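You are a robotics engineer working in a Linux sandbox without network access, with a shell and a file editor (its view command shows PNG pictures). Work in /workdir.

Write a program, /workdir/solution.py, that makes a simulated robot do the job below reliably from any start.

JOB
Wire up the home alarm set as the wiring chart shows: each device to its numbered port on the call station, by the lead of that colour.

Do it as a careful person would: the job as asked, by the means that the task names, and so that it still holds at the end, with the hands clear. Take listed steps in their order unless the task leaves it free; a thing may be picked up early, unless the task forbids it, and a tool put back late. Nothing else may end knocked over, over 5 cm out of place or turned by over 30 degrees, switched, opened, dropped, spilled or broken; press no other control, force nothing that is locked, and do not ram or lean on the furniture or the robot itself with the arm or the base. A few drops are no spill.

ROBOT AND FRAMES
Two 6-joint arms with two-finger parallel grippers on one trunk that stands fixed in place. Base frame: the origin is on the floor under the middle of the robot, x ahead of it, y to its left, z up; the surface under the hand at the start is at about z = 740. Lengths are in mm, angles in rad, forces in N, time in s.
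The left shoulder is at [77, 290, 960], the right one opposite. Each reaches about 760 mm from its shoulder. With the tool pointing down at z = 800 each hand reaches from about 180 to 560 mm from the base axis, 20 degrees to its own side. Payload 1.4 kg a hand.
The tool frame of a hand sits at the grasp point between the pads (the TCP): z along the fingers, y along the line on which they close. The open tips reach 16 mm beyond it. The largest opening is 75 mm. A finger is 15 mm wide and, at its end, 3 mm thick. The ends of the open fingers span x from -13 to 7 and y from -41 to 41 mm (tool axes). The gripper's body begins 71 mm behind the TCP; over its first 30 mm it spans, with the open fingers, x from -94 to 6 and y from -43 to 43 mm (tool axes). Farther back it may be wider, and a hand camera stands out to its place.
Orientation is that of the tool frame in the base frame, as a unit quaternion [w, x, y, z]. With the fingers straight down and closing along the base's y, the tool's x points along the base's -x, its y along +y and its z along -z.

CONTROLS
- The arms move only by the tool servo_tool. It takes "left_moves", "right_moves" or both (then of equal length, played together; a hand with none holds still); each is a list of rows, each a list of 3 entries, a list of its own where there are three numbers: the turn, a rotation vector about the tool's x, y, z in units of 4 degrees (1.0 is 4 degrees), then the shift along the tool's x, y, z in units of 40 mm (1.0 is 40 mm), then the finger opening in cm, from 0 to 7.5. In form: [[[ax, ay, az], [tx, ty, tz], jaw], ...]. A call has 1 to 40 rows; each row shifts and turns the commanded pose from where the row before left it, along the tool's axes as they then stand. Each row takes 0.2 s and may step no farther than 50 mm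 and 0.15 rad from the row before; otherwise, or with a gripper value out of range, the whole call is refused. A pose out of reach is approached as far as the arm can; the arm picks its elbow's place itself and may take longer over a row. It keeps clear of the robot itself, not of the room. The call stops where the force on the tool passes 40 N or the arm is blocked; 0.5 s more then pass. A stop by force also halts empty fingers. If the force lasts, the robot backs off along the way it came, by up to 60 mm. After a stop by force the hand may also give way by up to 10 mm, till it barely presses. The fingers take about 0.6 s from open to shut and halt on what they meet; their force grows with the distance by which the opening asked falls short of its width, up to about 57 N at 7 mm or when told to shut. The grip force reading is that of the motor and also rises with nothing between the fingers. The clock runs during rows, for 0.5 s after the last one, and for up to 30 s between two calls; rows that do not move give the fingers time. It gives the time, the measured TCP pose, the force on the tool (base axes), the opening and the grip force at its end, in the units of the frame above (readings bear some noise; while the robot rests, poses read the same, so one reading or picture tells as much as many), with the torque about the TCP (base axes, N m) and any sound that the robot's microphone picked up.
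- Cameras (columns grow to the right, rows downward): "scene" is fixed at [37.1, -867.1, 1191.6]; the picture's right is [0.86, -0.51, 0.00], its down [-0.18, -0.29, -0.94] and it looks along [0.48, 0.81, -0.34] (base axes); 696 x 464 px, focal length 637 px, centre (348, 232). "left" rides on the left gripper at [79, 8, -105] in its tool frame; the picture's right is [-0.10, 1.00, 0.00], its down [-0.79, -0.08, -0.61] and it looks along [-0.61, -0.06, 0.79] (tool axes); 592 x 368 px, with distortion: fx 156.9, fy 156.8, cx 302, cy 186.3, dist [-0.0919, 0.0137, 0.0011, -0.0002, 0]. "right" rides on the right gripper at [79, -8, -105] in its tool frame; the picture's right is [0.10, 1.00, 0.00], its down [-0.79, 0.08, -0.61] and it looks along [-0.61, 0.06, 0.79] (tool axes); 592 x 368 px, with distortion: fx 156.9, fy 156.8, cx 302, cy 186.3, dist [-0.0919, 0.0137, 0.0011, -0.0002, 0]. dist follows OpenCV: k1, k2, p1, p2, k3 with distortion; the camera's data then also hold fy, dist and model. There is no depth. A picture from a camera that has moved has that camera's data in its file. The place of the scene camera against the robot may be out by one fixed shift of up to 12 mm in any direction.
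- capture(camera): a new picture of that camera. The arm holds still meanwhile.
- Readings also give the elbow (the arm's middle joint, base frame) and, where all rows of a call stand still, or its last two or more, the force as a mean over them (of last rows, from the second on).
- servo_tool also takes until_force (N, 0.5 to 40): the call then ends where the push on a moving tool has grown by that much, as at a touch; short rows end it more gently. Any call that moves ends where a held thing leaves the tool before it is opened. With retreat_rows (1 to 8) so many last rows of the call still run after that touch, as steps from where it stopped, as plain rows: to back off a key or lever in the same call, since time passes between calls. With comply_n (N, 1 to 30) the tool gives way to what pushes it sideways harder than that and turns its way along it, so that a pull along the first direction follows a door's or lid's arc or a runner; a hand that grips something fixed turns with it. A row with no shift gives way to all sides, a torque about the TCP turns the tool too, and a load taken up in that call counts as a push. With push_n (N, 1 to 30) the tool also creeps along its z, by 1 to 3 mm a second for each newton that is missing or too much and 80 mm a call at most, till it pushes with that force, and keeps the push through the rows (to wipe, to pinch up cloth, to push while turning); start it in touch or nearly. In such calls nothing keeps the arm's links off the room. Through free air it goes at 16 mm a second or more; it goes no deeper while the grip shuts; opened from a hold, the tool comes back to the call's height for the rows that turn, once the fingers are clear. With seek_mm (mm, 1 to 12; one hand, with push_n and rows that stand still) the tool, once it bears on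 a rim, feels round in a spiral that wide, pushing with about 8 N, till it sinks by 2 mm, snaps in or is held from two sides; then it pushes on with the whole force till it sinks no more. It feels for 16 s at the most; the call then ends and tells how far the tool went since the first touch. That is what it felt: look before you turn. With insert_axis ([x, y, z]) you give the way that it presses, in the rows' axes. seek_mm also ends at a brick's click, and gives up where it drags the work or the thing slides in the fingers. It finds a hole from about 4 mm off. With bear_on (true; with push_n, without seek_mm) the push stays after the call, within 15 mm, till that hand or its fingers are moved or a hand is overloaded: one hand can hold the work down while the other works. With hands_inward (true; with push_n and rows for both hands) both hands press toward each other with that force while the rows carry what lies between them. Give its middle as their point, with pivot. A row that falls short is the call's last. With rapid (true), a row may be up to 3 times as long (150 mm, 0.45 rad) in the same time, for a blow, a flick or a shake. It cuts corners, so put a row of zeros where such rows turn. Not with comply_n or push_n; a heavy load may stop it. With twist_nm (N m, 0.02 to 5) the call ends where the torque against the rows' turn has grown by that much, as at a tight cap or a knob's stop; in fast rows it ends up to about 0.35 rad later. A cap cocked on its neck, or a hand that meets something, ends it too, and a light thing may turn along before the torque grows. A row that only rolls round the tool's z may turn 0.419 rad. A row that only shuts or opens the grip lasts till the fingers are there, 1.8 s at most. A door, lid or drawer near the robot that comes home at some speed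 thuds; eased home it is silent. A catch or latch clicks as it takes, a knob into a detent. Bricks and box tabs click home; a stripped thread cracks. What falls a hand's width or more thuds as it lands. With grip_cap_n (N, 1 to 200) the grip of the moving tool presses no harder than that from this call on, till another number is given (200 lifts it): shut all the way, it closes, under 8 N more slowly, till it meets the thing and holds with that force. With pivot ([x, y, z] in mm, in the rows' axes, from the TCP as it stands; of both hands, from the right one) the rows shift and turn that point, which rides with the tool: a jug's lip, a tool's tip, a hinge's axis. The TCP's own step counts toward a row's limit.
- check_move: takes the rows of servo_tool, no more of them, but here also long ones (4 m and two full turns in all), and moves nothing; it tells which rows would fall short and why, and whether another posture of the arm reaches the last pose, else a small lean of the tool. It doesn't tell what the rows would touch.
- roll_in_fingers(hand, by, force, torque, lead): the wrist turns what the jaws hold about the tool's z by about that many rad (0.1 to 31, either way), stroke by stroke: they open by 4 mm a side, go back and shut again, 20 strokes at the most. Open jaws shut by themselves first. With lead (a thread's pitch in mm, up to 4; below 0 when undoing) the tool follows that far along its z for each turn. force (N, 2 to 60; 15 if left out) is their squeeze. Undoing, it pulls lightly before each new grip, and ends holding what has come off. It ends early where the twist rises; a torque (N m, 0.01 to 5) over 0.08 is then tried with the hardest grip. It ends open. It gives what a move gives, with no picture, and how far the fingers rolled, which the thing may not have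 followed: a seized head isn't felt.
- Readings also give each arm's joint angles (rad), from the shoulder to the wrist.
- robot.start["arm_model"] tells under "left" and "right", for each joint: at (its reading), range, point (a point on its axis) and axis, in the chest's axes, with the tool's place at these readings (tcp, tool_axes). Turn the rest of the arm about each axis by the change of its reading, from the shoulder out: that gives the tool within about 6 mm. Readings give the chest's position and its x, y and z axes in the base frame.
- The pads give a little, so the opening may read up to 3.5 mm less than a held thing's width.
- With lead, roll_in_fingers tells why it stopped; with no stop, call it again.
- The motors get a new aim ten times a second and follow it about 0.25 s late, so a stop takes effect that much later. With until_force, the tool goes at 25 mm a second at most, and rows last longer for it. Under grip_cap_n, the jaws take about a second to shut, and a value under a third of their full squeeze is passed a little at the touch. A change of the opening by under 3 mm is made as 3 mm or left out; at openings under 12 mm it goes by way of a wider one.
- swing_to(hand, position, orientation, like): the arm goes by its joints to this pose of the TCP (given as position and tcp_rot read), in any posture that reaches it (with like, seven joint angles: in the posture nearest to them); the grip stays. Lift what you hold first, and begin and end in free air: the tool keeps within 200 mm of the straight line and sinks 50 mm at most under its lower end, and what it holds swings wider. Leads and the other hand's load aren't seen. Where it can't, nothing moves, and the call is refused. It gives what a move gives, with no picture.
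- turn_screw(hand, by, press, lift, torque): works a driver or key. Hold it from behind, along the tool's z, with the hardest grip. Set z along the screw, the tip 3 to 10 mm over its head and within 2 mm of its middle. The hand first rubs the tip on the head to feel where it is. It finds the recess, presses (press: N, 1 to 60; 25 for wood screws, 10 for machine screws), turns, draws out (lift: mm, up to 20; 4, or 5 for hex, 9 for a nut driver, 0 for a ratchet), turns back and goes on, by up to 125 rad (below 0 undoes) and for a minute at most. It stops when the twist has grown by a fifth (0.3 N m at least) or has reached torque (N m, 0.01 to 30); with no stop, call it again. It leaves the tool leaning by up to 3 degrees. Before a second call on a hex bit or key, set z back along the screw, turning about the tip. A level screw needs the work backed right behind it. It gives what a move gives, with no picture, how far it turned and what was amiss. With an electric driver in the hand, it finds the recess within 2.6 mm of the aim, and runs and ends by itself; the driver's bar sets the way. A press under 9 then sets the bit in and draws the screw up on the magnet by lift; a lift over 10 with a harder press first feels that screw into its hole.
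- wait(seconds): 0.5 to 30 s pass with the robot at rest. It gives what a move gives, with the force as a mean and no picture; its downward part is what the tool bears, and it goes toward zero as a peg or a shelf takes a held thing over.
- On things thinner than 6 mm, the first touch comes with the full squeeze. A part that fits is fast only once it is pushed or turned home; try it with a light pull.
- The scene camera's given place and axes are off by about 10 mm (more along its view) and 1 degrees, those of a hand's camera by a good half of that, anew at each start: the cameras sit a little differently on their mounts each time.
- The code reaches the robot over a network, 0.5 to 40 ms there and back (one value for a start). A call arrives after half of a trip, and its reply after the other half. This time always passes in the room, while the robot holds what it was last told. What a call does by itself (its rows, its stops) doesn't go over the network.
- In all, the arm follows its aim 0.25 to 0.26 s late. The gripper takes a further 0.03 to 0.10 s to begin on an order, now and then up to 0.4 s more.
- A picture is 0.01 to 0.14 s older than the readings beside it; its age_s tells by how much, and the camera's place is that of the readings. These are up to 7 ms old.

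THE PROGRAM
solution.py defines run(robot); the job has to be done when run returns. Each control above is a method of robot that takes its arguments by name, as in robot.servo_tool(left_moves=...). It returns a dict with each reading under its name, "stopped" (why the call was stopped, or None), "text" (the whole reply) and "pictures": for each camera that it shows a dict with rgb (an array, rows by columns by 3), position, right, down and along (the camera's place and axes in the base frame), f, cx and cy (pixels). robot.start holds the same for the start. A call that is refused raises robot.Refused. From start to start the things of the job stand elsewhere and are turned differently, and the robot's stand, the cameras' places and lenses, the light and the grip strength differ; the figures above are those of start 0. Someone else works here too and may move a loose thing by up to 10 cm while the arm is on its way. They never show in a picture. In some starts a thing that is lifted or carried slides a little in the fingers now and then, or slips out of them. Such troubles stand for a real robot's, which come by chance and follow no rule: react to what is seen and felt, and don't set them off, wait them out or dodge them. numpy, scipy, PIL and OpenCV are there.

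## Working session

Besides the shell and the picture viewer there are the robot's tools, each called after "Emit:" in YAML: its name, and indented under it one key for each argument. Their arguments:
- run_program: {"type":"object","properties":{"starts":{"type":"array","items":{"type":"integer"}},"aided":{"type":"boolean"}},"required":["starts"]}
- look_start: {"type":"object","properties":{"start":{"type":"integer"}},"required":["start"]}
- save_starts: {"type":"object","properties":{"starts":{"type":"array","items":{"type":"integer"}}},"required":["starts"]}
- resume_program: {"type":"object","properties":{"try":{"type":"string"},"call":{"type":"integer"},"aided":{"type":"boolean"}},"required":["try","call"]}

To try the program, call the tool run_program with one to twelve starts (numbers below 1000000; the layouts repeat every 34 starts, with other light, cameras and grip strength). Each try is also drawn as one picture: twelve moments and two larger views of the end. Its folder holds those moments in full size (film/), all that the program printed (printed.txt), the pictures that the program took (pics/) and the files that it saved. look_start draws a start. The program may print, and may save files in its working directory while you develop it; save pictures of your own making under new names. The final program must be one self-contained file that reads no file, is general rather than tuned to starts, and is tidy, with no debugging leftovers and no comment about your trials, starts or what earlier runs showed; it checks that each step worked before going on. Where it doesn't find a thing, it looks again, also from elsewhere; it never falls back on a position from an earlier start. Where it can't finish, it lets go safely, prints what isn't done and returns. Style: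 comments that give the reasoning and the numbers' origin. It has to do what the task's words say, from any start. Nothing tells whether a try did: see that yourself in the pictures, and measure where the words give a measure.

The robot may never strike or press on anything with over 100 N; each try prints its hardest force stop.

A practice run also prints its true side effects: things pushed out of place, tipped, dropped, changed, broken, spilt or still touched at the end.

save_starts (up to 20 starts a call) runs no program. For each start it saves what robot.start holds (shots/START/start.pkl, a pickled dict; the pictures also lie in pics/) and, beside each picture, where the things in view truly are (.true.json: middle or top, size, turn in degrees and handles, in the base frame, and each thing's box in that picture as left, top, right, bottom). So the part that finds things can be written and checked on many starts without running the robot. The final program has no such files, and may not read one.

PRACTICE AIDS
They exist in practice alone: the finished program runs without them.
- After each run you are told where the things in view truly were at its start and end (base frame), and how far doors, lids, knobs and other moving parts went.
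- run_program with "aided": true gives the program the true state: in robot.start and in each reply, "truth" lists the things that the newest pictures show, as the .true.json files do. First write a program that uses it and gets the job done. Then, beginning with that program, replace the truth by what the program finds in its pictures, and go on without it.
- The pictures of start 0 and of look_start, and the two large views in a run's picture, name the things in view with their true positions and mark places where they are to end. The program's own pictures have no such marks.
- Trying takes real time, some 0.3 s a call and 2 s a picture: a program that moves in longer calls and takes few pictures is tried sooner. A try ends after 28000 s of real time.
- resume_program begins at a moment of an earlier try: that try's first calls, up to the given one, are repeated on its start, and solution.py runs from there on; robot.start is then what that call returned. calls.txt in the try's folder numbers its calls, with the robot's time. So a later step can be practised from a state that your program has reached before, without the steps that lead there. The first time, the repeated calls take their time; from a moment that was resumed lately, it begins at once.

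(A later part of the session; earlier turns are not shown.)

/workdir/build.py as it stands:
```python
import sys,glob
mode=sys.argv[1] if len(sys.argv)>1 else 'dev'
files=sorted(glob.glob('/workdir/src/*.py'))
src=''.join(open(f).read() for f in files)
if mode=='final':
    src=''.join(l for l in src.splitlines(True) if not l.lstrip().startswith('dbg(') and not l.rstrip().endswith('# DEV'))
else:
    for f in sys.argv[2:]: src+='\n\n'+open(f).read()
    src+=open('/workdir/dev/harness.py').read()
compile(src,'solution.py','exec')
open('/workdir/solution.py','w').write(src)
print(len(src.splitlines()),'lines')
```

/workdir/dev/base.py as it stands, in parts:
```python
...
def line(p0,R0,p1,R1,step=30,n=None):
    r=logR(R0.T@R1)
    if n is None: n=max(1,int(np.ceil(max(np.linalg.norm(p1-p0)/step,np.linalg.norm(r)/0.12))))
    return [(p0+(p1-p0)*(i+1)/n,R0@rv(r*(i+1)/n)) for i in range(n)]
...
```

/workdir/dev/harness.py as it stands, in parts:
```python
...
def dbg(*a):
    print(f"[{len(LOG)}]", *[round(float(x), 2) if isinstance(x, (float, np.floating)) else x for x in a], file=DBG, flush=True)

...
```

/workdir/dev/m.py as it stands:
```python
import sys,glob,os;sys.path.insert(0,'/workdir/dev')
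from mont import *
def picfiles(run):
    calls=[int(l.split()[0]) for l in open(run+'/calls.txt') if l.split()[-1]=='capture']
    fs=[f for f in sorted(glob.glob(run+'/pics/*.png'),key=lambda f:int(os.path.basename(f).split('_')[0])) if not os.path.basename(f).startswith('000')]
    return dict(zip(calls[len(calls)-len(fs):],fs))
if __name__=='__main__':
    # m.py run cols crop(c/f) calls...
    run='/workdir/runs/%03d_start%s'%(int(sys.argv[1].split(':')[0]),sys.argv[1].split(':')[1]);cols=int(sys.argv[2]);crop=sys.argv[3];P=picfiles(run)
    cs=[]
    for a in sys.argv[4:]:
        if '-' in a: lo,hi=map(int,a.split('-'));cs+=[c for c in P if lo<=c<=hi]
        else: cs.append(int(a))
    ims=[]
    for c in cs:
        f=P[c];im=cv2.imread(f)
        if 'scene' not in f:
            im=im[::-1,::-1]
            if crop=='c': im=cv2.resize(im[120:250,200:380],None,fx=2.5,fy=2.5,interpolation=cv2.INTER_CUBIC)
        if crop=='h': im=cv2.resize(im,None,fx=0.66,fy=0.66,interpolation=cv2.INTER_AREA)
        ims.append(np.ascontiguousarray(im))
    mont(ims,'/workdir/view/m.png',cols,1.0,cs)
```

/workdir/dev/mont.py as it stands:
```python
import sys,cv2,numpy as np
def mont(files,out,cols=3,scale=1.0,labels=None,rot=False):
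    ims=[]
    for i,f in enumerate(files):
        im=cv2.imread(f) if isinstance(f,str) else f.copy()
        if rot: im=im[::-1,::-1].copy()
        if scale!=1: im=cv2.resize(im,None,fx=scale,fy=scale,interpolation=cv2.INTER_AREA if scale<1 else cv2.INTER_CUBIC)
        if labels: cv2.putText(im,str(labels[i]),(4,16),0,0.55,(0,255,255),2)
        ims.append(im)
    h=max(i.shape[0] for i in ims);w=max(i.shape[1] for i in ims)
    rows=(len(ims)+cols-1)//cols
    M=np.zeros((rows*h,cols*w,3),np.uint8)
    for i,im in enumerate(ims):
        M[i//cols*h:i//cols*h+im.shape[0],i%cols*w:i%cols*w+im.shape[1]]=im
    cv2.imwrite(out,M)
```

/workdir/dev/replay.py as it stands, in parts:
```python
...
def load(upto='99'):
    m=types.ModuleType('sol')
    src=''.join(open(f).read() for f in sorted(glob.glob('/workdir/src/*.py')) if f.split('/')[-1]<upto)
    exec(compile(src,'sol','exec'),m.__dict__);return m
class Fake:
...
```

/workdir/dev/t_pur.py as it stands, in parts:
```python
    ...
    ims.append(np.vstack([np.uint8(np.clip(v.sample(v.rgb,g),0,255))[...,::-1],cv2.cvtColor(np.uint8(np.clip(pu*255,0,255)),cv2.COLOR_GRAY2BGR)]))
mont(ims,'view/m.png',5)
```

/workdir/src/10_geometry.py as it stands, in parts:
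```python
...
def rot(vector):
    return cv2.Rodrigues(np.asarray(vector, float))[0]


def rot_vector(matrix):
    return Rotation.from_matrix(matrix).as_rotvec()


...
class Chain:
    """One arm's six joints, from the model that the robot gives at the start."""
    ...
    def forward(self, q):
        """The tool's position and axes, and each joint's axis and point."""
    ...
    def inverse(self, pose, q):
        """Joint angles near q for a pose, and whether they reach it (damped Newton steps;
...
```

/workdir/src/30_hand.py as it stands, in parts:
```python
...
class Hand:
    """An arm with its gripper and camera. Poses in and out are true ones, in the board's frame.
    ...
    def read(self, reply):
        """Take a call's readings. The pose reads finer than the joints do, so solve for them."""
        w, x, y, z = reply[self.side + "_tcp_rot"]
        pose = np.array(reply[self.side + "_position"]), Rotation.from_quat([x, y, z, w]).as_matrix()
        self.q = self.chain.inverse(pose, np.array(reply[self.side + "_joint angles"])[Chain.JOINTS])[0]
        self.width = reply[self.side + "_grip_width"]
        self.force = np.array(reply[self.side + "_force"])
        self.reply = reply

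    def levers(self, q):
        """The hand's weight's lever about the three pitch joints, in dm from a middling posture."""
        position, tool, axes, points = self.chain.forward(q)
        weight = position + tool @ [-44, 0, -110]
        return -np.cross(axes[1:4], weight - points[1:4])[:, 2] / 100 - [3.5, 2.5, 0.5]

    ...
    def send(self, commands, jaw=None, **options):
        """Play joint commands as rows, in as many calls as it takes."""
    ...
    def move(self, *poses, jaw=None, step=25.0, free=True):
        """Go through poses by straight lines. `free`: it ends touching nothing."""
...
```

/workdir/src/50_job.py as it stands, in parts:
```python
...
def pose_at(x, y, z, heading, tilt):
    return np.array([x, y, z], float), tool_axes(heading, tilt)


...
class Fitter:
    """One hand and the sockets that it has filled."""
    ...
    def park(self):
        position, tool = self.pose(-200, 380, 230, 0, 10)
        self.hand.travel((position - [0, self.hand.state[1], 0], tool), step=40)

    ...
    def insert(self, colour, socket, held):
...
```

```bash
cd /workdir && cat > dev/lag.py <<'E'
import sys;sys.path.insert(0,'dev')
from replay import *
S=load('45')
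def calls(n,s):
    D=pickle.load(open('runs/%03d_start%d/log.pkl'%(n,s),'rb'));O=[]
    for side in ('left','right'):
        H=S.Hand(Fake(D['start']),side);cmd=H.q.copy()
        for k,e in enumerate(D['log']):
            if 'r' not in e: continue
            if e['name']=='swing_to' and e['kw']['hand']==side: cmd=H.q.copy();H.read(e['r']);O.append(dict(k=k+1,side=side,kind='swing',q=H.q,cmd=cmd[None],q0=cmd,force=H.force,r=e['r'],H=H))
            elif e['name']=='servo_tool' and side+'_moves' in e['kw']:
                p,R=H.chain.forward(cmd)[:2];C=[cmd]
                for a,t,j in e['kw'][side+'_moves']:
                    p=p+R@np.array(t)*40;R=R@S.rot(np.radians(4)*np.array(a));C.append(H.chain.inverse((p,R),C[-1])[0])
                q0=H.q;H.read(e['r']);cmd=H.q if e['r']['stopped'] else C[-1]
                O.append(dict(k=k+1,side=side,kind='stop' if e['r']['stopped'] else 'push' if 'push_n' in e['kw'] else 'move',q=H.q,q0=q0,cmd=np.array(C),force=H.force,r=e['r'],lev=H.levers(H.q),H=H))
    return O
if __name__=='__main__':
    np.set_printoptions(precision=0)
    for c in calls(int(sys.argv[1]),int(sys.argv[2])):
        if int(sys.argv[3])<=c['k']<=int(sys.argv[4]):
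            C=c['cmd'];f=lambda v:' '.join('%4.0f'%x for x in v)
            print('%3d'%c['k'],c['kind'],'%2d'%len(C),'lag',f(1000*(C[-1]-c['q'])),'| moved',f(1000*(c['q']-c['q0'])),'| last',f(1000*(C[-1]-C[max(0,len(C)-4)])),'| q',f(100*c['q']),[l for l in c['r']['text'].split('\n') if 'short' in l or 'reach' in l or 'clear' in l])
E
python dev/lag.py 14 0 1 103
```

```text
  2 move 10 lag   10   14   14  -26   22  -10 | moved  240  -13  636 -1142  475  119 | last   59   58  134 -318  136  -29 | q   77   22  215   24  203   63 []
  4 move  6 lag    9   21  -26   22   24   20 | moved   78  186 -117   89  218  369 | last   34  101  -77   69  105  196 | q   85   41  203   33  225  100 []
  6 move 11 lag   -4  -17   15   18  -15  -15 | moved -490 -463  470 -215 -724 -1035 | last -139  -66   31   59 -183 -232 | q   36   -5  250   11  152   -3 []
  8 move  9 lag    8   18  -22   18  -19   19 | moved  277  463 -563  639  100  521 | last   54  148 -177  181  -57  134 | q   63   41  194   75  162   49 []
 10 move  7 lag    2   16  -19   22  -20  -10 | moved -578  -10 -141  230  -44 -398 | last -224   80 -123  117   -7 -154 | q    5   40  180   98  158    9 []
 12 move 14 lag  -11    5   10  -16  -17  -13 | moved   19 -203  939 -1492 -180 -243 | last    0  182   45 -220   -0    0 | q    7   20  274  -51  140  -15 []
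 14 move  5 lag   -6   17   18  -35   13   15 | moved   -9  147    3 -157    2    4 | last   -3  100    2 -115   21   20 | q    7   34  274  -67  140  -15 []
 16 move  5 lag    3   36  -10  -50   14   11 | moved    7   56    1  -60    5    6 | last    3   51  -24  -45    4    0 | q    7   40  274  -73  141  -14 []
 17 move  3 lag    3  -21   -9   11   14   11 | moved   -0   -2   -1    2   -0   -0 | last    0  -59    1   63    0    0 | q    7   40  274  -73  141  -14 []
 18 move  5 lag    5  -20   -8    7   20   12 | moved   -2   -1   -1    4   -5   -1 | last    0    0    0    0    0    0 | q    7   40  274  -72  140  -14 []
 20 move  7 lag    7  -17  -23   25   18   12 | moved   -2 -362  -46  404    1    0 | last   -0 -133  -32  164   -0   -0 | q    7    4  269  -32  140  -14 []
 21 move 10 lag   -7   17  -20  -24   -5   -9 | moved  442  380 -299  -29  517  555 | last  -27  151  -36 -123  -18  -22 | q   51   42  240  -35  192   41 []
 23 move  6 lag   -5   17  -18   13   20   -7 | moved  -24   22  -42   16    1  -11 | last  -11   11  -20    5    7   -2 | q   49   44  235  -33  192   40 []
 25 move  4 lag   -8   12  -20   16  -15  -12 | moved   -6   21  -25   10   -7   -4 | last   -9   16  -27   13  -42   -9 | q   48   46  233  -32  191   40 []
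 27 move  6 lag  -13   23  -20  -11  -12   -6 | moved  -11    7  -38   42  -14  -16 | last   -7    7  -19    5   -4   -4 | q   47   46  229  -28  190   38 []
 28 move  4 lag  -11   -1  -20 -104   24    6 | moved   -0   -0    1   -7    4    2 | last    1  -25    1  -99   39   14 | q   47   46  229  -29  190   38 []
 29 move  4 lag  -16   -7  -34 -154   35    5 | moved   -1   -1   -0   -9    5    2 | last   -5   -6  -14  -59   16    1 | q   47   46  229  -30  191   38 []
 30 move  4 lag  -22  -10  -54 -205   48    3 | moved   -2    1   -2   -6    1    1 | last   -8   -2  -22  -57   14   -2 | q   47   47  229  -30  191   39 []
 31 move  4 lag  -28  -16  -72 -254   63    1 | moved   -2    1    0   -9    1    1 | last   -7   -4  -18  -58   15   -1 | q   47   47  229  -31  191   39 []
 32 push 13 lag  -35  -59  -90 -418  108    1 | moved  -11   28  -33  -12    1    0 | last    0    0    0    0    0    0 | q   45   49  226  -32  191   39 []
 33 swing  1 lag   -4    2   -7  -11    5    7 | moved    4   -2    7   11   -5   -7 | last    0    0    0    0    0    0 | q   46   49  226  -31  191   38 []
 34 move  5 lag   -3    2   -4  -18    6    6 | moved   -1    0   -3    7   -2    1 | last    0    0    0    0    0    0 | q   46   49  226  -30  190   38 []
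 35 move  6 lag    5  -26   11   31   14   10 | moved   22 -174   24  156   18   23 | last   10  -90    5   87    7    8 | q   48   32  229  -15  192   40 []
 36 move  9 lag  -12   16  -16   19  -19  -19 | moved -203   12 -222  497 -405 -505 | last  -50   28  -85  160  -89 -152 | q   28   33  206   35  152  -10 []
 38 move  9 lag   -7   24  -23   15   13   14 | moved -218   61 -262  640   74  204 | last  -70   37  -79  167   19   51 | q    6   39  180   99  159   10 []
 40 move 14 lag   -9    8    9  -17  -18  -11 | moved -196 -150  843 -1413 -326 -402 | last    0  157   42 -199   -0    0 | q  -14   24  264  -42  127  -30 []
 42 move  5 lag   -9   11    9  -17  -17  -10 | moved   -1  135   12 -153   -7   -7 | last   -1   88    3  -99   -4   -1 | q  -14   38  266  -58  126  -31 []
 44 move  5 lag   -2   33  -23  -45  -10   12 | moved   -4   42    0  -37   -6    8 | last    2   40  -21  -41    1   11 | q  -14   42  266  -61  125  -30 []
 45 move  3 lag   -7  -23  -17   18  -12    6 | moved    5   -0   -6   -6    3    6 | last    0  -56   -0   56    0    0 | q  -14   42  265  -62  126  -29 []
 46 move  5 lag   -1  -22  -13   11  -10    9 | moved   -5   -1   -5    7   -3   -2 | last    0    0    0    0    0    0 | q  -14   42  265  -61  125  -30 []
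 48 move  7 lag   -3  -21  -15   21   -9    8 | moved    2 -313  -55  364   -0    1 | last   -0 -116  -31  147   -0   -0 | q  -14   10  259  -25  125  -30 []
 49 move 16 lag  -14   17  -18  -29  -20  -14 | moved  857  426 -435   90  812  881 | last  -31  124  -31 -106  -19  -28 | q   72   53  216  -16  207   59 []
 51 move  6 lag  -10   20  -16  -18  -15   -7 | moved  -30   18  -38  -15  -20  -20 | last  -13   11  -18   -2   -7   -6 | q   69   55  212  -17  205   57 []
 53 move  4 lag   -8   23  -27   25  -11   -5 | moved  -11   15  -14   13   -9  -13 | last   -9   17  -25   56   -6  -12 | q   67   56  210  -16  204   55 []
 55 move  6 lag  -14   30  -28    6  -16   -9 | moved   -7   13  -33   33   -5  -10 | last   -6   10  -14    7   -2   -2 | q   67   58  207  -13  203   54 []
 56 move  4 lag  -16    1  -22  -88   32    6 | moved   -2   -1   -2   -2    1    1 | last   -4  -30    4  -96   49   15 | q   67   57  207  -13  203   54 []
 57 move  4 lag  -24   -5  -31 -142   54    3 | moved   -0    1   -3    2    2    3 | last   -9   -6  -12  -53   24    1 | q   67   58  207  -13  203   55 []
 58 move  4 lag  -35   -8  -48 -191   71   -3 | moved   -1    2   -2   -3    4    3 | last  -12   -2  -20  -51   21   -2 | q   66   58  206  -13  204   55 []
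 59 move  4 lag  -39  -13  -66 -222   96   -3 | moved   -6    1    2  -21   -3   -1 | last  -10   -4  -16  -52   22   -1 | q   66   58  207  -15  204   55 []
 60 push 13 lag  -57  -48  -78 -381  159   -2 | moved  -11   21  -31    1    5   -2 | last    0    0    0    0    0    0 | q   65   60  203  -15  204   55 []
 61 swing  1 lag   -6    3   -6  -11    8    5 | moved    6   -3    6   11   -8   -5 | last    0    0    0    0    0    0 | q   65   60  204  -14  203   54 []
 62 move  5 lag   -6    3   -6  -11    7    5 | moved    1    0    0   -0    0    0 | last    0    0    0    0    0    0 | q   65   60  204  -14  203   54 []
 63 move  6 lag    5  -30   19   15   12    6 | moved   26 -144   11  153   21   31 | last   12  -75    3   77    8   11 | q   68   45  205    1  205   57 []
 64 move  9 lag  -10   20  -28   24  -21  -22 | moved -193  -29 -122  367 -447 -476 | last  -50   38  -64  133 -109 -143 | q   49   42  193   38  161   10 []
 66 move  9 lag   -5   25  -24   19   10  -12 | moved -435  -33 -131  601  -17   -8 | last -136   27  -65  165   47  -16 | q    5   39  180   98  159    9 []
 68 move  6 lag   -7   36  -41    1  -18  -16 | moved -236  203 -406  -71  -51 -224 | last -105  130 -238  -16  -39  -97 | q  -18   59  139   91  154  -13 []
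 70 move 16 lag   -3   19   10  -25    0   -4 | moved  200 -226 1006 -1226  -39   81 | last    0  114   72 -190    0   -0 | q    2   37  240  -32  150   -5 []
 72 move  5 lag    9   21   16  -37   13    9 | moved    6  102    8 -104    8   11 | last    5   70    5  -76   11    7 | q    2   47  241  -42  151   -4 []
 74 move  6 lag    9   31   10  -30  -16  -11 | moved    3   39   12  -57   -9  -11 | last    1   24    2  -18   -3   -3 | q    3   51  242  -48  150   -5 []
 75 move  3 lag    8  -11   10   12  -16  -11 | moved    0   -1   -1    2    0    0 | last    0  -43   -1   44    0    0 | q    3   51  242  -47  150   -5 []
 76 move  5 lag    8  -10    9   12  -14  -10 | moved    1   -1    1    0   -2   -1 | last    0    0    0    0    0    0 | q    3   51  242  -47  150   -5 []
 78 move  6 lag    8  -26  -17   16   -8   -8 | moved   -0 -114  -17  134   -5   -3 | last    0  -58   -8   66    0    0 | q    3   39  240  -34  149   -6 []
 79 move 19 lag  -10   33   49  -68    4  -12 | moved  -65 -250  244  541  -87 -649 | last   -4   24   87 -109  -10   -4 | q   -4   14  264   20  140  -70 ["left hand out of reach, approached as far as the arm can: row 17 (row 17: the arm would meet the robot's body; short by 10.0 mm and 0.0 rad)"]
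 81 move  5 lag  -10   28   47  -63    3  -12 | moved    0    5    2   -5    1    0 | last    0    0    0    0    0    0 | q   -4   15  265   19  141  -70 []
 82 move  6 lag   -8  -17   23  -16    3  -11 | moved   -2 -222 -140  347    0   -1 | last   -0  -98  -54  152   -0   -0 | q   -4   -8  251   54  141  -71 []
 83 move 11 lag    5    2   38  -21    9   14 | moved  101  492 -768  479  188  805 | last    6  109 -177  125   21  165 | q    6   42  174  102  159   10 []
 85 move 14 lag   15   23   47  -67   18   20 | moved   73 -138  781 -1333  389  377 | last   -0  141   40 -181    0   -0 | q   13   28  252  -31  198   48 []
 87 move  6 lag   -4   34   31  -79  -14   -5 | moved   -6  112   38 -141  -18  -27 | last  -10   62   -6  -98   -7   -9 | q   13   39  256  -45  196   45 []
 89 move  6 lag    6   37   41  -73   16   18 | moved    3   57    3  -66    4    8 | last    1   24    6   -3   14    5 | q   13   45  256  -52  197   46 []
 90 move  3 lag    4   -6   41  -38   11   11 | moved    2   -8   -1   15    5    6 | last   -0  -50   -1   50   -0   -0 | q   13   44  256  -50  197   46 []
 91 move  5 lag    6   -5   41  -41   11   13 | moved   -2   -1   -0    3    0   -1 | last    0    0    0    0    0    0 | q   13   44  256  -50  197   46 []
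 93 move  7 lag   10  -24   18   -7   13   14 | moved   -4 -278  -91  357   -2   -1 | last    0 -104  -30  134    0    0 | q   13   16  247  -14  197   46 []
 94 move 10 lag   -4   24   19  -74  -14   -9 | moved   93  172   22 -254 -239 -265 | last  -13  175  -39 -137   -9  -10 | q   22   33  249  -40  173   20 []
 96 move  4 lag   -4   30   17  -72  -14   17 | moved  -11   23  -13  -30   -7    3 | last  -11   29  -14  -29   -7   29 | q   21   36  248  -43  173   20 []
 98 move  4 lag   -4   25    9  -25   -2   11 | moved   -4   28  -50   58    3   -0 | last   -5   23  -58  105   14   -6 | q   21   38  243  -37  173   20 []
100 move  4 lag   -4   28    3  -89   -7   -4 | moved   -6   13  -31   36  -14  -16 | last   -6   16  -38  -28  -20  -32 | q   20   40  240  -33  171   18 []
101 move  4 lag   -0   -7    5 -145   16   11 | moved    1    1   -1   -4    4    1 | last    5  -34    2  -60   27   16 | q   20   40  240  -34  172   18 []
102 move  4 lag   -2  -14  -11 -207   22   12 | moved   -0   -1    1   -4    1   -1 | last   -2   -7  -16  -65    7    1 | q   20   40  240  -34  172   18 []
103 move  4 lag   -6  -16  -33 -267   27   10 | moved    0    0   -2   -2    2    2 | last   -3   -2  -24  -62    6   -0 | q   20   40  239  -34  172   18 []
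  1 move  8 lag   -5   13   13  -14  -19  -22 | moved -767 -194  407 -352  -54 -749 | last -273   49   53 -108  -46 -267 | q  -29   -3  188  112  152  -28 []
```

```bash
cd /workdir && cat > dev/lagfit.py <<'E'
import sys;sys.path.insert(0,'dev')
from lag import *
import matplotlib;matplotlib.use('Agg');import matplotlib.pyplot as plt
R=[]
for a in sys.argv[1:]:
    n,s=map(int,a.split(':'));bad={}
    for c in calls(n,s):
        if 'out of reach' in c['r']['text']: bad[c['side']]=True
        if c['kind'] in('swing','stop'): bad[c['side']]=False
        if c['kind']!='move' or bad.get(c['side']): continue
        p=c['r'][c['side']+'_position']
        if p[2]<768: continue
        C=c['cmd'];lag=C[-1]-c['q']
        if np.abs(lag).max()>0.06: continue
        R.append(dict(key=(s,c['side']),lag=lag,moved=c['q']-c['q0'],last=C[-1]-C[max(0,len(C)-4)],v=C[-2]-C[-3],lev=c['lev']+[3.5,2.5,0.5],q=c['q']))
pickle.dump(R,open('dev/LAG.pkl','wb'))
fig,ax=plt.subplots(2,6,figsize=(18,7));keys=sorted({r['key'] for r in R})
for j in range(6):
    for key in keys:
        L=[r for r in R if r['key']==key and abs(r['last'][j])>0.008 and r['last'][j]*r['moved'][j]>0 and abs(r['moved'][j])>0.008]
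        ax[0,j].plot([r['lev'][[0,0,1,2,2,2][j]] for r in L],[1000*r['lag'][j] for r in L],'.',ms=4)
        ax[1,j].plot([1000*r['v'][j] for r in L],[1000*r['lag'][j] for r in L],'.',ms=4)
    ax[0,j].grid();ax[1,j].grid()
plt.tight_layout();plt.savefig('view/m.png',dpi=85)
E
python dev/lagfit.py 14:0 14:2
```

```text
Traceback (most recent call last):
  File "/workdir/dev/lagfit.py", line 3, in <module>
    import matplotlib;matplotlib.use('Agg');import matplotlib.pyplot as plt
    ^^^^^^^^^^^^^^^^^
ModuleNotFoundError: No module named 'matplotlib'
```

View /workdir/view/m.png

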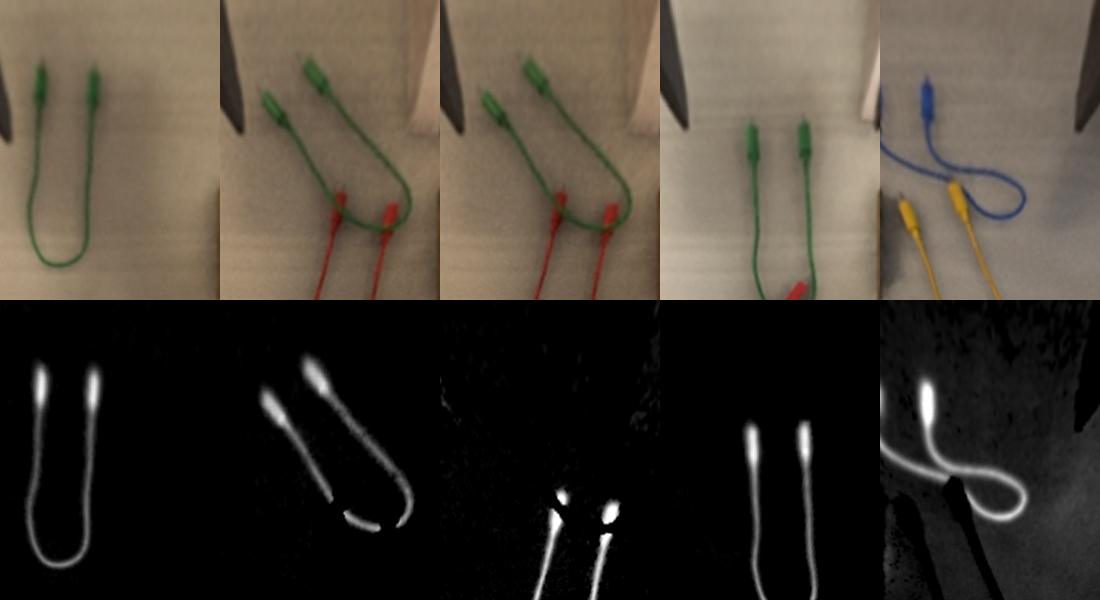

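```bash
cd /workdir && cat > dev/plot.py <<'E'
import cv2,numpy as np
COL=[(255,0,0),(0,0,255),(0,160,0),(0,160,200),(200,0,200),(200,160,0),(0,0,0),(120,120,120)]
def scatter(series,xr,yr,w=250,h=300,xs=1,ys=10,title=''):
    im=np.full((h,w,3),255,np.uint8)
    px=lambda x,y:(int((x-xr[0])/(xr[1]-xr[0])*w),int(h-(y-yr[0])/(yr[1]-yr[0])*h))
    for x in np.arange(np.ceil(xr[0]/xs)*xs,xr[1],xs): cv2.line(im,px(x,yr[0]),px(x,yr[1]),(220,220,220));cv2.putText(im,'%g'%x,(px(x,0)[0],h-3),0,.33,(0,0,0))
    for y in np.arange(np.ceil(yr[0]/ys)*ys,yr[1],ys): cv2.line(im,px(xr[0],y),px(xr[1],y),(220,220,220) if y else (100,100,100));cv2.putText(im,'%g'%y,(1,px(0,y)[1]),0,.33,(0,0,0))
    for k,(X,Y) in enumerate(series):
        for x,y in zip(X,Y): cv2.circle(im,px(x,y),2,COL[k%8],-1)
    cv2.putText(im,title,(40,14),0,.45,(0,0,0));im[:,0]=0;im[0]=0
    return im
E
python - <<'E'
s=open('/workdir/dev/lagfit.py').read()
s=s.replace("import matplotlib;matplotlib.use('Agg');import matplotlib.pyplot as plt","from plot import *;from mont import mont")
s=s[:s.index('fig,ax')]+'''keys=sorted({r['key'] for r in R});A=[];B=[]
for j in range(6):
    Ls=[[r for r in R if r['key']==key and abs(r['last'][j])>0.008 and r['last'][j]*r['moved'][j]>0 and abs(r['moved'][j])>0.008] for key in keys]
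    A.append(scatter([([r['lev'][[0,0,1,2,2,2][j]] for r in L],[1000*r['lag'][j] for r in L]) for L in Ls],[(0,6),(0,6),(0,5),(-1,2),(-1,2),(-1,2)][j],(-45,45),title='j%d lever'%(j+1)))
    B.append(scatter([([1000*r['v'][j] for r in L],[1000*r['lag'][j] for r in L]) for L in Ls],(-120,120),(-45,45),xs=50,title='speed'))
mont(A+B,'view/m.png',6)
'''
open('/workdir/dev/lagfit.py','w').write(s)
E
python dev/lagfit.py 14:0 14:2
```

```text
(no output)
```

View /workdir/view/m.png

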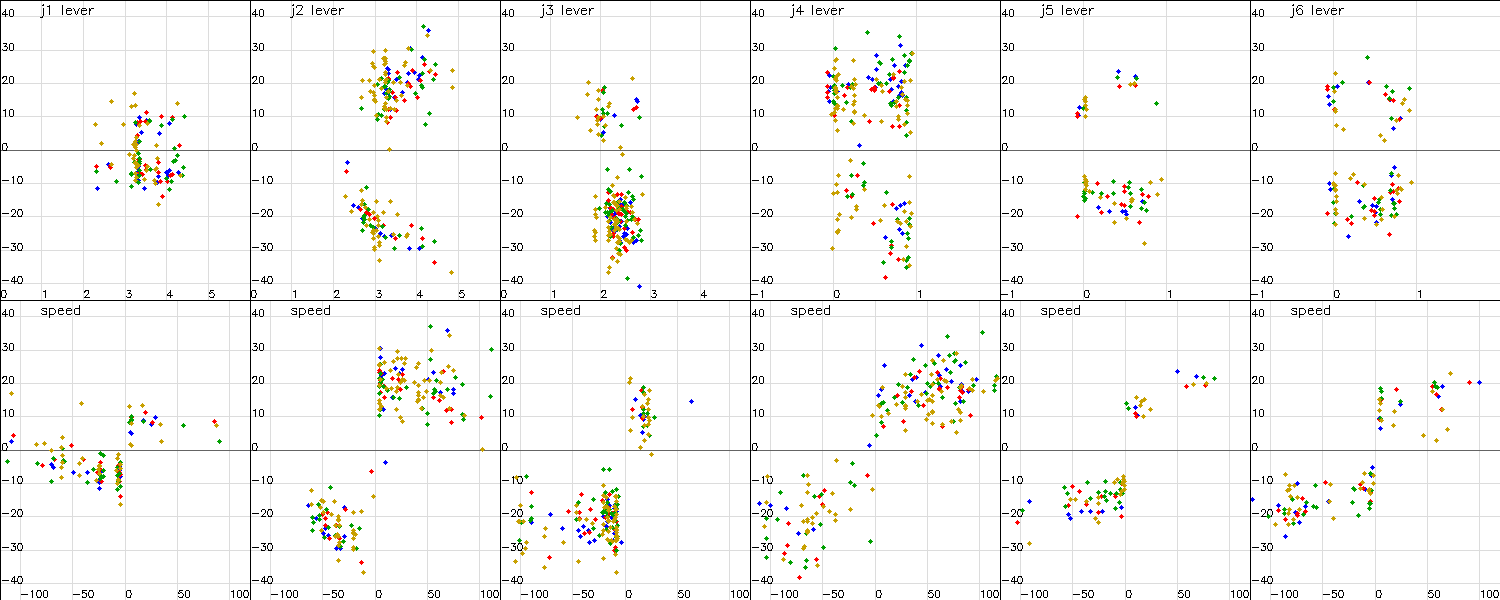

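```bash
cd /workdir && cat > exp/e6.py <<'E'
def run(robot):
    F=Fitter(robot,'left');hand=F.hand
    Fitter(robot,'right').park()
    hand.move(pose_at(-190,100,110,0,45),step=40)
    f=lambda v:' '.join('%5.1f'%x for x in v)
    for rep in range(2):
        hand.move(pose_at(-200,100,110,0,45));hand.move(pose_at(-170,100,110,0,45),step=6)
        for k in range(22):
            d=np.array([-0.004,0.004,-0.004,0.004,-0.004,-0.004])
            q0=hand.q;hand.send([hand.command+d])
            dbg(rep,'lag',f(1000*(hand.command-hand.q)),'| moved',f(1000*(hand.q-q0)))
        q0=hand.q;hand.send([hand.command]*10);dbg('wait',f(1000*(hand.q-q0)))
    # continuous slow runs, each from the same start
    for n in (3,6,10,3,6,10):
        hand.move(pose_at(-200,100,110,0,45));hand.move(pose_at(-170,100,110,0,45),step=6)
        c=hand.command;q0=hand.q;hand.send([c+d*7*(k+1)/n for k in range(n)])
        dbg(n,'lag before',f(1000*(c-q0)),'after',f(1000*(hand.command-hand.q)))
E
python build.py dev exp/e6.py
```

```text
1032 lines
```

Emit:
run_program:
  starts: [2]
  aided: true

```text
start 2: the program ran to its end; ended at 76 s after 70 calls; force stops 0; side effects: none; picture: runs/015_start2/film.png
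truly, at the start (base frame, mm): green lead middle [514.0, 317.0, 743.0]; green plug middle [618.0, 349.0, 746.0], turned -86.0 degrees; green plug middle [621.0, 297.0, 746.0], turned -86.0 degrees; red lead middle [372.0, 275.0, 743.0]; red plug middle [472.0, 318.0, 746.0], turned -80.0 degrees; red plug middle [481.0, 267.0, 746.0], turned -80.0 degrees; yellow lead middle [392.0, -420.0, 743.0]; yellow plug middle [485.0, -364.0, 746.0], turned -73.0 degrees; yellow plug middle [500.0, -414.0, 746.0], turned -73.0 degrees; blue lead middle [546.0, -480.0, 743.0]; blue plug middle [654.0, -493.0, 746.0], turned -111.0 degrees; blue plug middle [635.0, -541.0, 746.0], turned -111.0 degrees; chestnut bar middle [495.0, 630.0, 748.0], turned -2.0 degrees
truly, at the end (base frame, mm): green lead middle [514.0, 317.0, 743.0]; green plug middle [618.0, 349.0, 746.0], turned -86.0 degrees; green plug middle [621.0, 297.0, 746.0], turned -86.0 degrees; red lead middle [372.0, 275.0, 743.0]; red plug middle [472.0, 318.0, 746.0], turned -80.0 degrees; red plug middle [481.0, 267.0, 746.0], turned -80.0 degrees; yellow lead middle [392.0, -420.0, 743.0]; yellow plug middle [485.0, -364.0, 746.0], turned -73.0 degrees; yellow plug middle [500.0, -414.0, 746.0], turned -73.0 degrees; blue lead middle [546.0, -480.0, 743.0]; blue plug middle [654.0, -493.0, 746.0], turned -111.0 degrees; blue plug middle [635.0, -541.0, 746.0], turned -111.0 degrees; medicine cup middle [370.0, -590.0, 760.0], turned -90.0 degrees; mist baffle middle [475.0, -580.0, 754.0], turned -90.0 degrees; air filter middle [395.0, -690.0, 754.0], turned -90.0 degrees; wiring chart middle [715.0, -73.0, 873.0], turned -94.0 degrees
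```

```bash
cd /workdir && cat runs/015_start2/dbg.txt
```

```text
[5] 0 lag  -9.1  17.5 -23.0 -17.7 -14.7 -18.6 | moved  -5.6   1.9  -1.7  -1.2  -4.2  -4.5
[6] 0 lag -12.1  13.0 -21.6  -7.9 -15.4 -17.6 | moved  -0.9   8.5  -5.4  -5.8  -3.2  -5.0
[7] 0 lag -12.3  15.4 -23.1  -6.5 -18.3 -20.9 | moved  -3.8   1.6  -2.4   2.6  -1.1  -0.8
[8] 0 lag  -8.5  17.4 -20.0  -1.9 -12.3 -18.7 | moved  -7.9   2.0  -7.1  -0.6 -10.0  -6.2
[9] 0 lag -12.4  17.1 -21.5   1.3 -15.0 -19.5 | moved  -0.1   4.3  -2.5   0.8  -1.3  -3.2
[10] 0 lag -11.0  14.9 -20.7   6.6 -15.7 -16.9 | moved  -5.4   6.2  -4.8  -1.4  -3.3  -6.5
[11] 0 lag  -9.4  15.1 -21.9   8.8 -15.5 -17.6 | moved  -5.5   3.8  -2.8   1.9  -4.2  -3.3
[12] 0 lag -10.3  18.8 -22.7  13.8 -14.7 -18.9 | moved  -3.2   0.4  -3.2  -1.0  -4.8  -2.7
[13] 0 lag  -9.4  19.4 -25.9  17.7 -14.3 -18.1 | moved  -4.9   3.4  -0.7   0.1  -4.4  -4.8
[14] 0 lag  -9.7  21.3 -23.8  16.8 -11.5 -18.7 | moved  -3.8   2.1  -6.1   4.8  -6.8  -3.5
[15] 0 lag  -9.0  18.1 -14.1   7.3 -13.4 -18.5 | moved  -4.6   7.3 -13.8  13.5  -2.2  -4.1
[16] 0 lag -10.4  21.6 -19.1   9.0 -14.3 -19.8 | moved  -2.6   0.4   1.0   2.3  -3.0  -2.8
[17] 0 lag -11.4  17.3 -15.8   5.1 -15.5 -19.8 | moved  -3.0   8.3  -7.3   8.0  -2.8  -3.9
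[18] 0 lag -11.3  19.5 -19.5   5.9 -17.9 -21.5 | moved  -4.1   1.9  -0.3   3.2  -1.7  -2.3
[19] 0 lag  -6.6  20.5 -20.2  10.3  -9.7 -11.8 | moved  -8.7   2.9  -3.3  -0.4 -12.2 -13.7
[20] 0 lag  -5.3  25.2 -26.6  18.2  -7.6  -9.8 | moved  -5.3  -0.6   2.5  -3.9  -6.1  -6.1
[21] 0 lag  -9.0  22.5 -30.7  23.5 -11.0 -10.8 | moved  -0.3   6.7   0.1  -1.3  -0.6  -3.0
[22] 0 lag  -8.2  21.5 -25.7  18.4 -10.5 -12.7 | moved  -4.8   5.0  -9.0   9.1  -4.5  -2.1
[23] 0 lag  -8.3  22.2 -27.0  19.7 -10.9 -12.6 | moved  -3.9   3.3  -2.7   2.7  -3.5  -4.1
[24] 0 lag  -9.2  23.4 -26.5  20.7  -8.7 -13.6 | moved  -3.1   2.9  -4.5   3.0  -6.2  -2.9
[25] 0 lag  -6.8  15.3 -17.2  10.7  -7.7 -11.7 | moved  -6.4  12.1 -13.3  14.0  -5.0  -5.9
[26] 0 lag -11.2  20.3 -23.3  18.0 -13.3 -15.0 | moved   0.4  -1.0   2.1  -3.3   1.6  -0.7
[27] wait  -0.7   0.4  -1.0   0.3  -0.3  -0.6
[30] 1 lag -14.0  19.9 -21.6 -19.7 -15.5 -17.9 | moved  -1.9   0.4   0.0  -2.6  -2.6  -1.7
[31] 1 lag -13.3  22.2 -25.3 -11.5 -16.3 -15.3 | moved  -4.7   1.7  -0.2  -4.2  -3.3  -6.6
[32] 1 lag  -9.2  20.6 -22.5  -6.6 -10.1 -14.0 | moved  -8.0   5.6  -6.9  -0.9 -10.2  -5.3
[33] 1 lag -12.9  19.5 -19.5  -5.1 -14.8 -15.5 | moved  -0.3   5.1  -7.0   2.5   0.7  -2.5
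[34] 1 lag  -9.5  21.0 -24.8   1.9 -12.0 -14.6 | moved  -7.4   2.4   1.3  -3.0  -6.8  -5.0
[35] 1 lag  -7.6  21.6 -25.2   4.3 -10.1 -15.0 | moved  -5.9   3.4  -3.6   1.6  -5.9  -3.5
[36] 1 lag -10.5  23.0 -28.7   8.9 -12.7 -14.6 | moved  -1.0   2.6  -0.5  -0.6  -1.4  -4.5
[37] 1 lag  -8.4  21.9 -31.4  15.2 -10.7 -14.8 | moved  -6.1   5.1  -1.4  -2.3  -6.0  -3.7
[38] 1 lag  -8.6  18.2 -24.7  17.1 -10.3 -12.0 | moved  -3.7   7.7 -10.7   2.1  -4.4  -6.8
[39] 1 lag -12.6  19.2 -25.9  17.7 -14.3 -16.9 | moved  -0.1   2.9  -2.7   3.4   0.0   0.9
[40] 1 lag  -9.0  19.6 -24.9  20.6 -10.0 -15.9 | moved  -7.6   3.6  -5.1   1.1  -8.3  -4.9
[41] 1 lag -12.3  19.7 -24.6  16.0 -13.5 -17.4 | moved  -0.7   3.9  -4.3   8.7  -0.5  -2.6
[42] 1 lag  -6.6  22.2 -25.6  15.7 -10.1 -14.8 | moved  -9.8   1.5  -2.9   4.3  -7.4  -6.6
[43] 1 lag -10.0  23.2 -27.2  19.7 -11.6 -14.9 | moved  -0.5   3.0  -2.4   0.0  -2.5  -3.9
[44] 1 lag  -8.4  19.0 -21.1  11.1 -10.5 -15.5 | moved  -5.7   8.2 -10.1  12.6  -5.0  -3.4
[45] 1 lag  -8.5  23.8 -26.3  14.0 -12.0 -14.7 | moved  -3.9  -0.8   1.2   1.1  -2.6  -4.8
[46] 1 lag -11.2  23.8 -28.6  16.5 -14.2 -16.8 | moved  -1.3   3.9  -1.7   1.5  -1.8  -1.9
[47] 1 lag  -9.9  21.7 -28.5  18.2 -12.9 -16.1 | moved  -5.3   6.2  -4.1   2.3  -5.3  -4.6
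[48] 1 lag -10.6  24.3 -27.2  20.4 -13.9 -12.9 | moved  -3.3   1.3  -5.3   1.8  -2.9  -7.2
[49] 1 lag  -4.9  26.0 -30.5  20.7  -9.5 -11.2 | moved  -9.7   2.4  -0.7   3.8  -8.4  -5.7
[50] 1 lag  -6.4  26.7 -28.2  16.7  -8.8 -15.3 | moved  -2.6   3.2  -6.3   7.9  -4.8   0.1
[51] 1 lag  -9.1  27.5 -32.3  22.2 -12.1 -16.6 | moved  -1.3   3.3   0.1  -1.5  -0.7  -2.8
[52] wait  -0.5   2.4  -2.5   2.3  -0.3  -2.0
[55] 3 lag before -14.3  21.7 -23.9 -27.4 -16.3 -21.4 after -10.9  20.0 -24.8   4.1 -14.2 -19.1
[58] 6 lag before -13.4  21.8 -24.1 -24.6 -16.0 -13.2 after -11.3  24.3 -30.6   8.4 -16.9 -15.4
[61] 10 lag before  -4.1  24.4 -32.3 -12.5  -7.9  -5.5 after  -9.0  19.6 -24.2  12.9 -13.3 -15.5
[64] 3 lag before  -8.9  23.2 -36.1  -7.7 -10.6  -8.4 after -10.5  20.8 -33.9  19.5 -13.5 -14.4
[67] 6 lag before -11.2  25.4 -28.5 -20.3 -10.0 -12.7 after -18.7  22.3 -27.0   6.7 -25.9 -20.7
[70] 10 lag before -12.8  21.9 -23.0 -26.1 -17.4 -16.7 after -13.4  24.5 -26.3   1.6 -17.5 -18.2
[70] cpu 0
```

```bash
cd /workdir && cat > dev/t_noise.py <<'E'
import sys;sys.path.insert(0,'dev')
from lag import *
f=lambda v:' '.join('%5.1f'%x for x in v)
for c in calls(15,2):
    if c['side']=='left' and 4<c['k']<28:
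        H=c['H'];qr=np.array(c['r']['left_joint angles'])[S.Chain.JOINTS]
        pc,Rc=H.chain.forward(c['cmd'][-1])[:2];pr,Rr=H.chain.forward(qr)[:2];pq,Rq=H.chain.forward(c['q'])[:2]
        print(c['k'],'solved-read',f(1000*(c['q']-qr)),'| cmd-read',f(1000*(c['cmd'][-1]-qr)),'| pos cmd-pose',f(pc-pq),'| rot',f(1000*S.rot_vector(Rc@Rq.T)))
E
python dev/t_noise.py
```

```text
5 solved-read   0.0   0.8  -2.1   2.7   1.7   2.9 | cmd-read  -9.0  18.2 -25.1 -15.1 -13.0 -15.7 | pos cmd-pose   7.8  -6.0   2.2 | rot -12.0  -7.8 -12.6
6 solved-read  -0.9  -1.7   2.4  -3.0   0.4  -1.1 | cmd-read -13.0  11.2 -19.0 -11.1 -15.0 -18.7 | pos cmd-pose   6.9  -3.8   2.2 | rot  -8.4  -2.8  -9.3
7 solved-read  -1.7  -0.2  -0.0  -0.5  -0.7   2.2 | cmd-read -14.0  15.2 -23.0  -7.1 -19.0 -18.7 | pos cmd-pose   6.7  -3.9   1.6 | rot  -6.2   0.5 -13.0
8 solved-read  -0.5   0.9  -0.1   0.9  -0.7  -1.0 | cmd-read  -9.0  18.1 -20.0  -1.2 -13.0 -19.7 | pos cmd-pose   4.8  -2.6  -0.2 | rot   2.6   3.7 -11.9
9 solved-read  -0.6   1.2  -0.6  -0.3  -2.0  -0.2 | cmd-read -13.0  18.1 -21.9   0.8 -17.0 -19.7 | pos cmd-pose   5.3  -1.7  -0.1 | rot   2.4   6.2 -10.1
10 solved-read  -1.1   0.3  -0.5  -1.6  -0.3   0.2 | cmd-read -12.0  15.1 -20.9   4.8 -16.1 -16.7 | pos cmd-pose   4.2  -1.5  -0.2 | rot   2.9   9.5 -10.2
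11 solved-read   0.4  -0.9  -0.2   2.2  -0.4  -0.1 | cmd-read  -9.0  14.1 -21.8  10.7 -16.1 -17.7 | pos cmd-pose   3.8  -1.8  -0.1 | rot   4.1  10.2 -12.1
12 solved-read  -0.7  -0.5   0.5   1.2  -0.3   1.2 | cmd-read -11.0  18.0 -21.8  14.7 -15.1 -17.7 | pos cmd-pose   3.2  -0.6  -1.6 | rot  10.9  15.3 -11.8
13 solved-read  -0.6  -1.1   1.8  -2.7   0.3   1.4 | cmd-read -10.0  18.0 -23.8  14.6 -14.1 -16.7 | pos cmd-pose   3.3  -1.0  -1.2 | rot  11.3  16.1 -11.9
14 solved-read  -0.4   0.9  -1.3   0.2  -0.4  -0.0 | cmd-read -10.0  22.0 -24.7  16.6 -12.1 -18.7 | pos cmd-pose   3.0   0.1  -2.2 | rot  15.3  16.7 -10.5
15 solved-read   0.0   1.2  -1.1  -0.3   0.4   0.8 | cmd-read  -9.0  19.0 -14.7   6.6 -13.1 -17.6 | pos cmd-pose   1.8   0.5  -3.2 | rot  11.9  15.7 -12.0
16 solved-read  -0.6   0.6  -0.1   1.0   0.3   0.1 | cmd-read -11.0  21.9 -18.6   9.5 -14.1 -19.6 | pos cmd-pose   2.8   0.1  -3.1 | rot  12.1  16.5 -12.1
17 solved-read  -0.6   1.9  -0.3  -0.1  -0.5  -0.9 | cmd-read -12.1  18.9 -15.6   4.5 -16.1 -20.6 | pos cmd-pose   3.0   0.2  -2.3 | rot   7.8  13.6 -11.8
18 solved-read   1.3  -0.2  -0.7   1.1   1.9   0.8 | cmd-read -10.1  18.9 -19.5   6.5 -16.1 -20.6 | pos cmd-pose   3.4  -0.7  -2.1 | rot   6.8  14.5 -14.4
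19 solved-read   0.6   0.7  -2.0   0.7   1.7   1.1 | cmd-read  -6.1  20.9 -21.5  10.4  -8.1 -10.6 | pos cmd-pose   2.6  -0.8  -2.4 | rot   8.6  13.3  -7.5
20 solved-read  -0.7   0.1   2.5  -3.2   0.6   0.1 | cmd-read  -6.1  24.8 -23.5  14.4  -7.2  -9.6 | pos cmd-pose   2.7  -1.1  -2.7 | rot  12.4  16.6  -6.1
21 solved-read  -1.0  -0.3   2.6  -4.5  -0.0  -0.9 | cmd-read -10.1  21.8 -27.4  18.3 -11.2 -11.6 | pos cmd-pose   3.6  -0.9  -1.3 | rot   9.9  17.4  -5.0
22 solved-read   1.2  -0.3   0.5   1.6   0.5   1.9 | cmd-read  -7.1  20.8 -24.4  19.3 -10.2 -10.6 | pos cmd-pose   3.0  -0.5  -1.9 | rot  10.6  16.4  -7.0
23 solved-read   0.3   0.0  -1.2   2.3   1.0   0.8 | cmd-read  -8.1  21.7 -27.3  21.3 -10.2 -11.6 | pos cmd-pose   3.1  -0.6  -1.9 | rot  10.6  17.3  -7.1
24 solved-read   1.2  -1.1   0.3   0.3  -0.2  -0.1 | cmd-read  -8.1  21.7 -25.3  20.2  -9.2 -13.6 | pos cmd-pose   3.0   0.4  -2.5 | rot  14.3  18.0  -5.8
25 solved-read  -0.2   1.9  -2.9   3.3  -0.3   1.0 | cmd-read  -7.1  16.7 -19.2  13.2  -8.2 -10.6 | pos cmd-pose   2.4  -0.0  -1.5 | rot   7.7  10.9  -6.2
26 solved-read   0.2  -0.0  -0.9  -0.0   1.3   2.3 | cmd-read -11.1  19.7 -23.2  17.1 -12.2 -12.6 | pos cmd-pose   2.8   0.6  -2.3 | rot  10.2  18.7  -7.3
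27 solved-read   1.5   0.4   0.1   0.3   1.0   1.7 | cmd-read  -9.1  19.7 -21.2  17.1 -12.2 -12.6 | pos cmd-pose   2.5   0.6  -2.4 | rot  10.2  18.7  -7.3
```

```bash
cd /workdir && python dev/m.py 14:2 4 h 332-347 330 140 168 523-553
```

```text
(no output)
```

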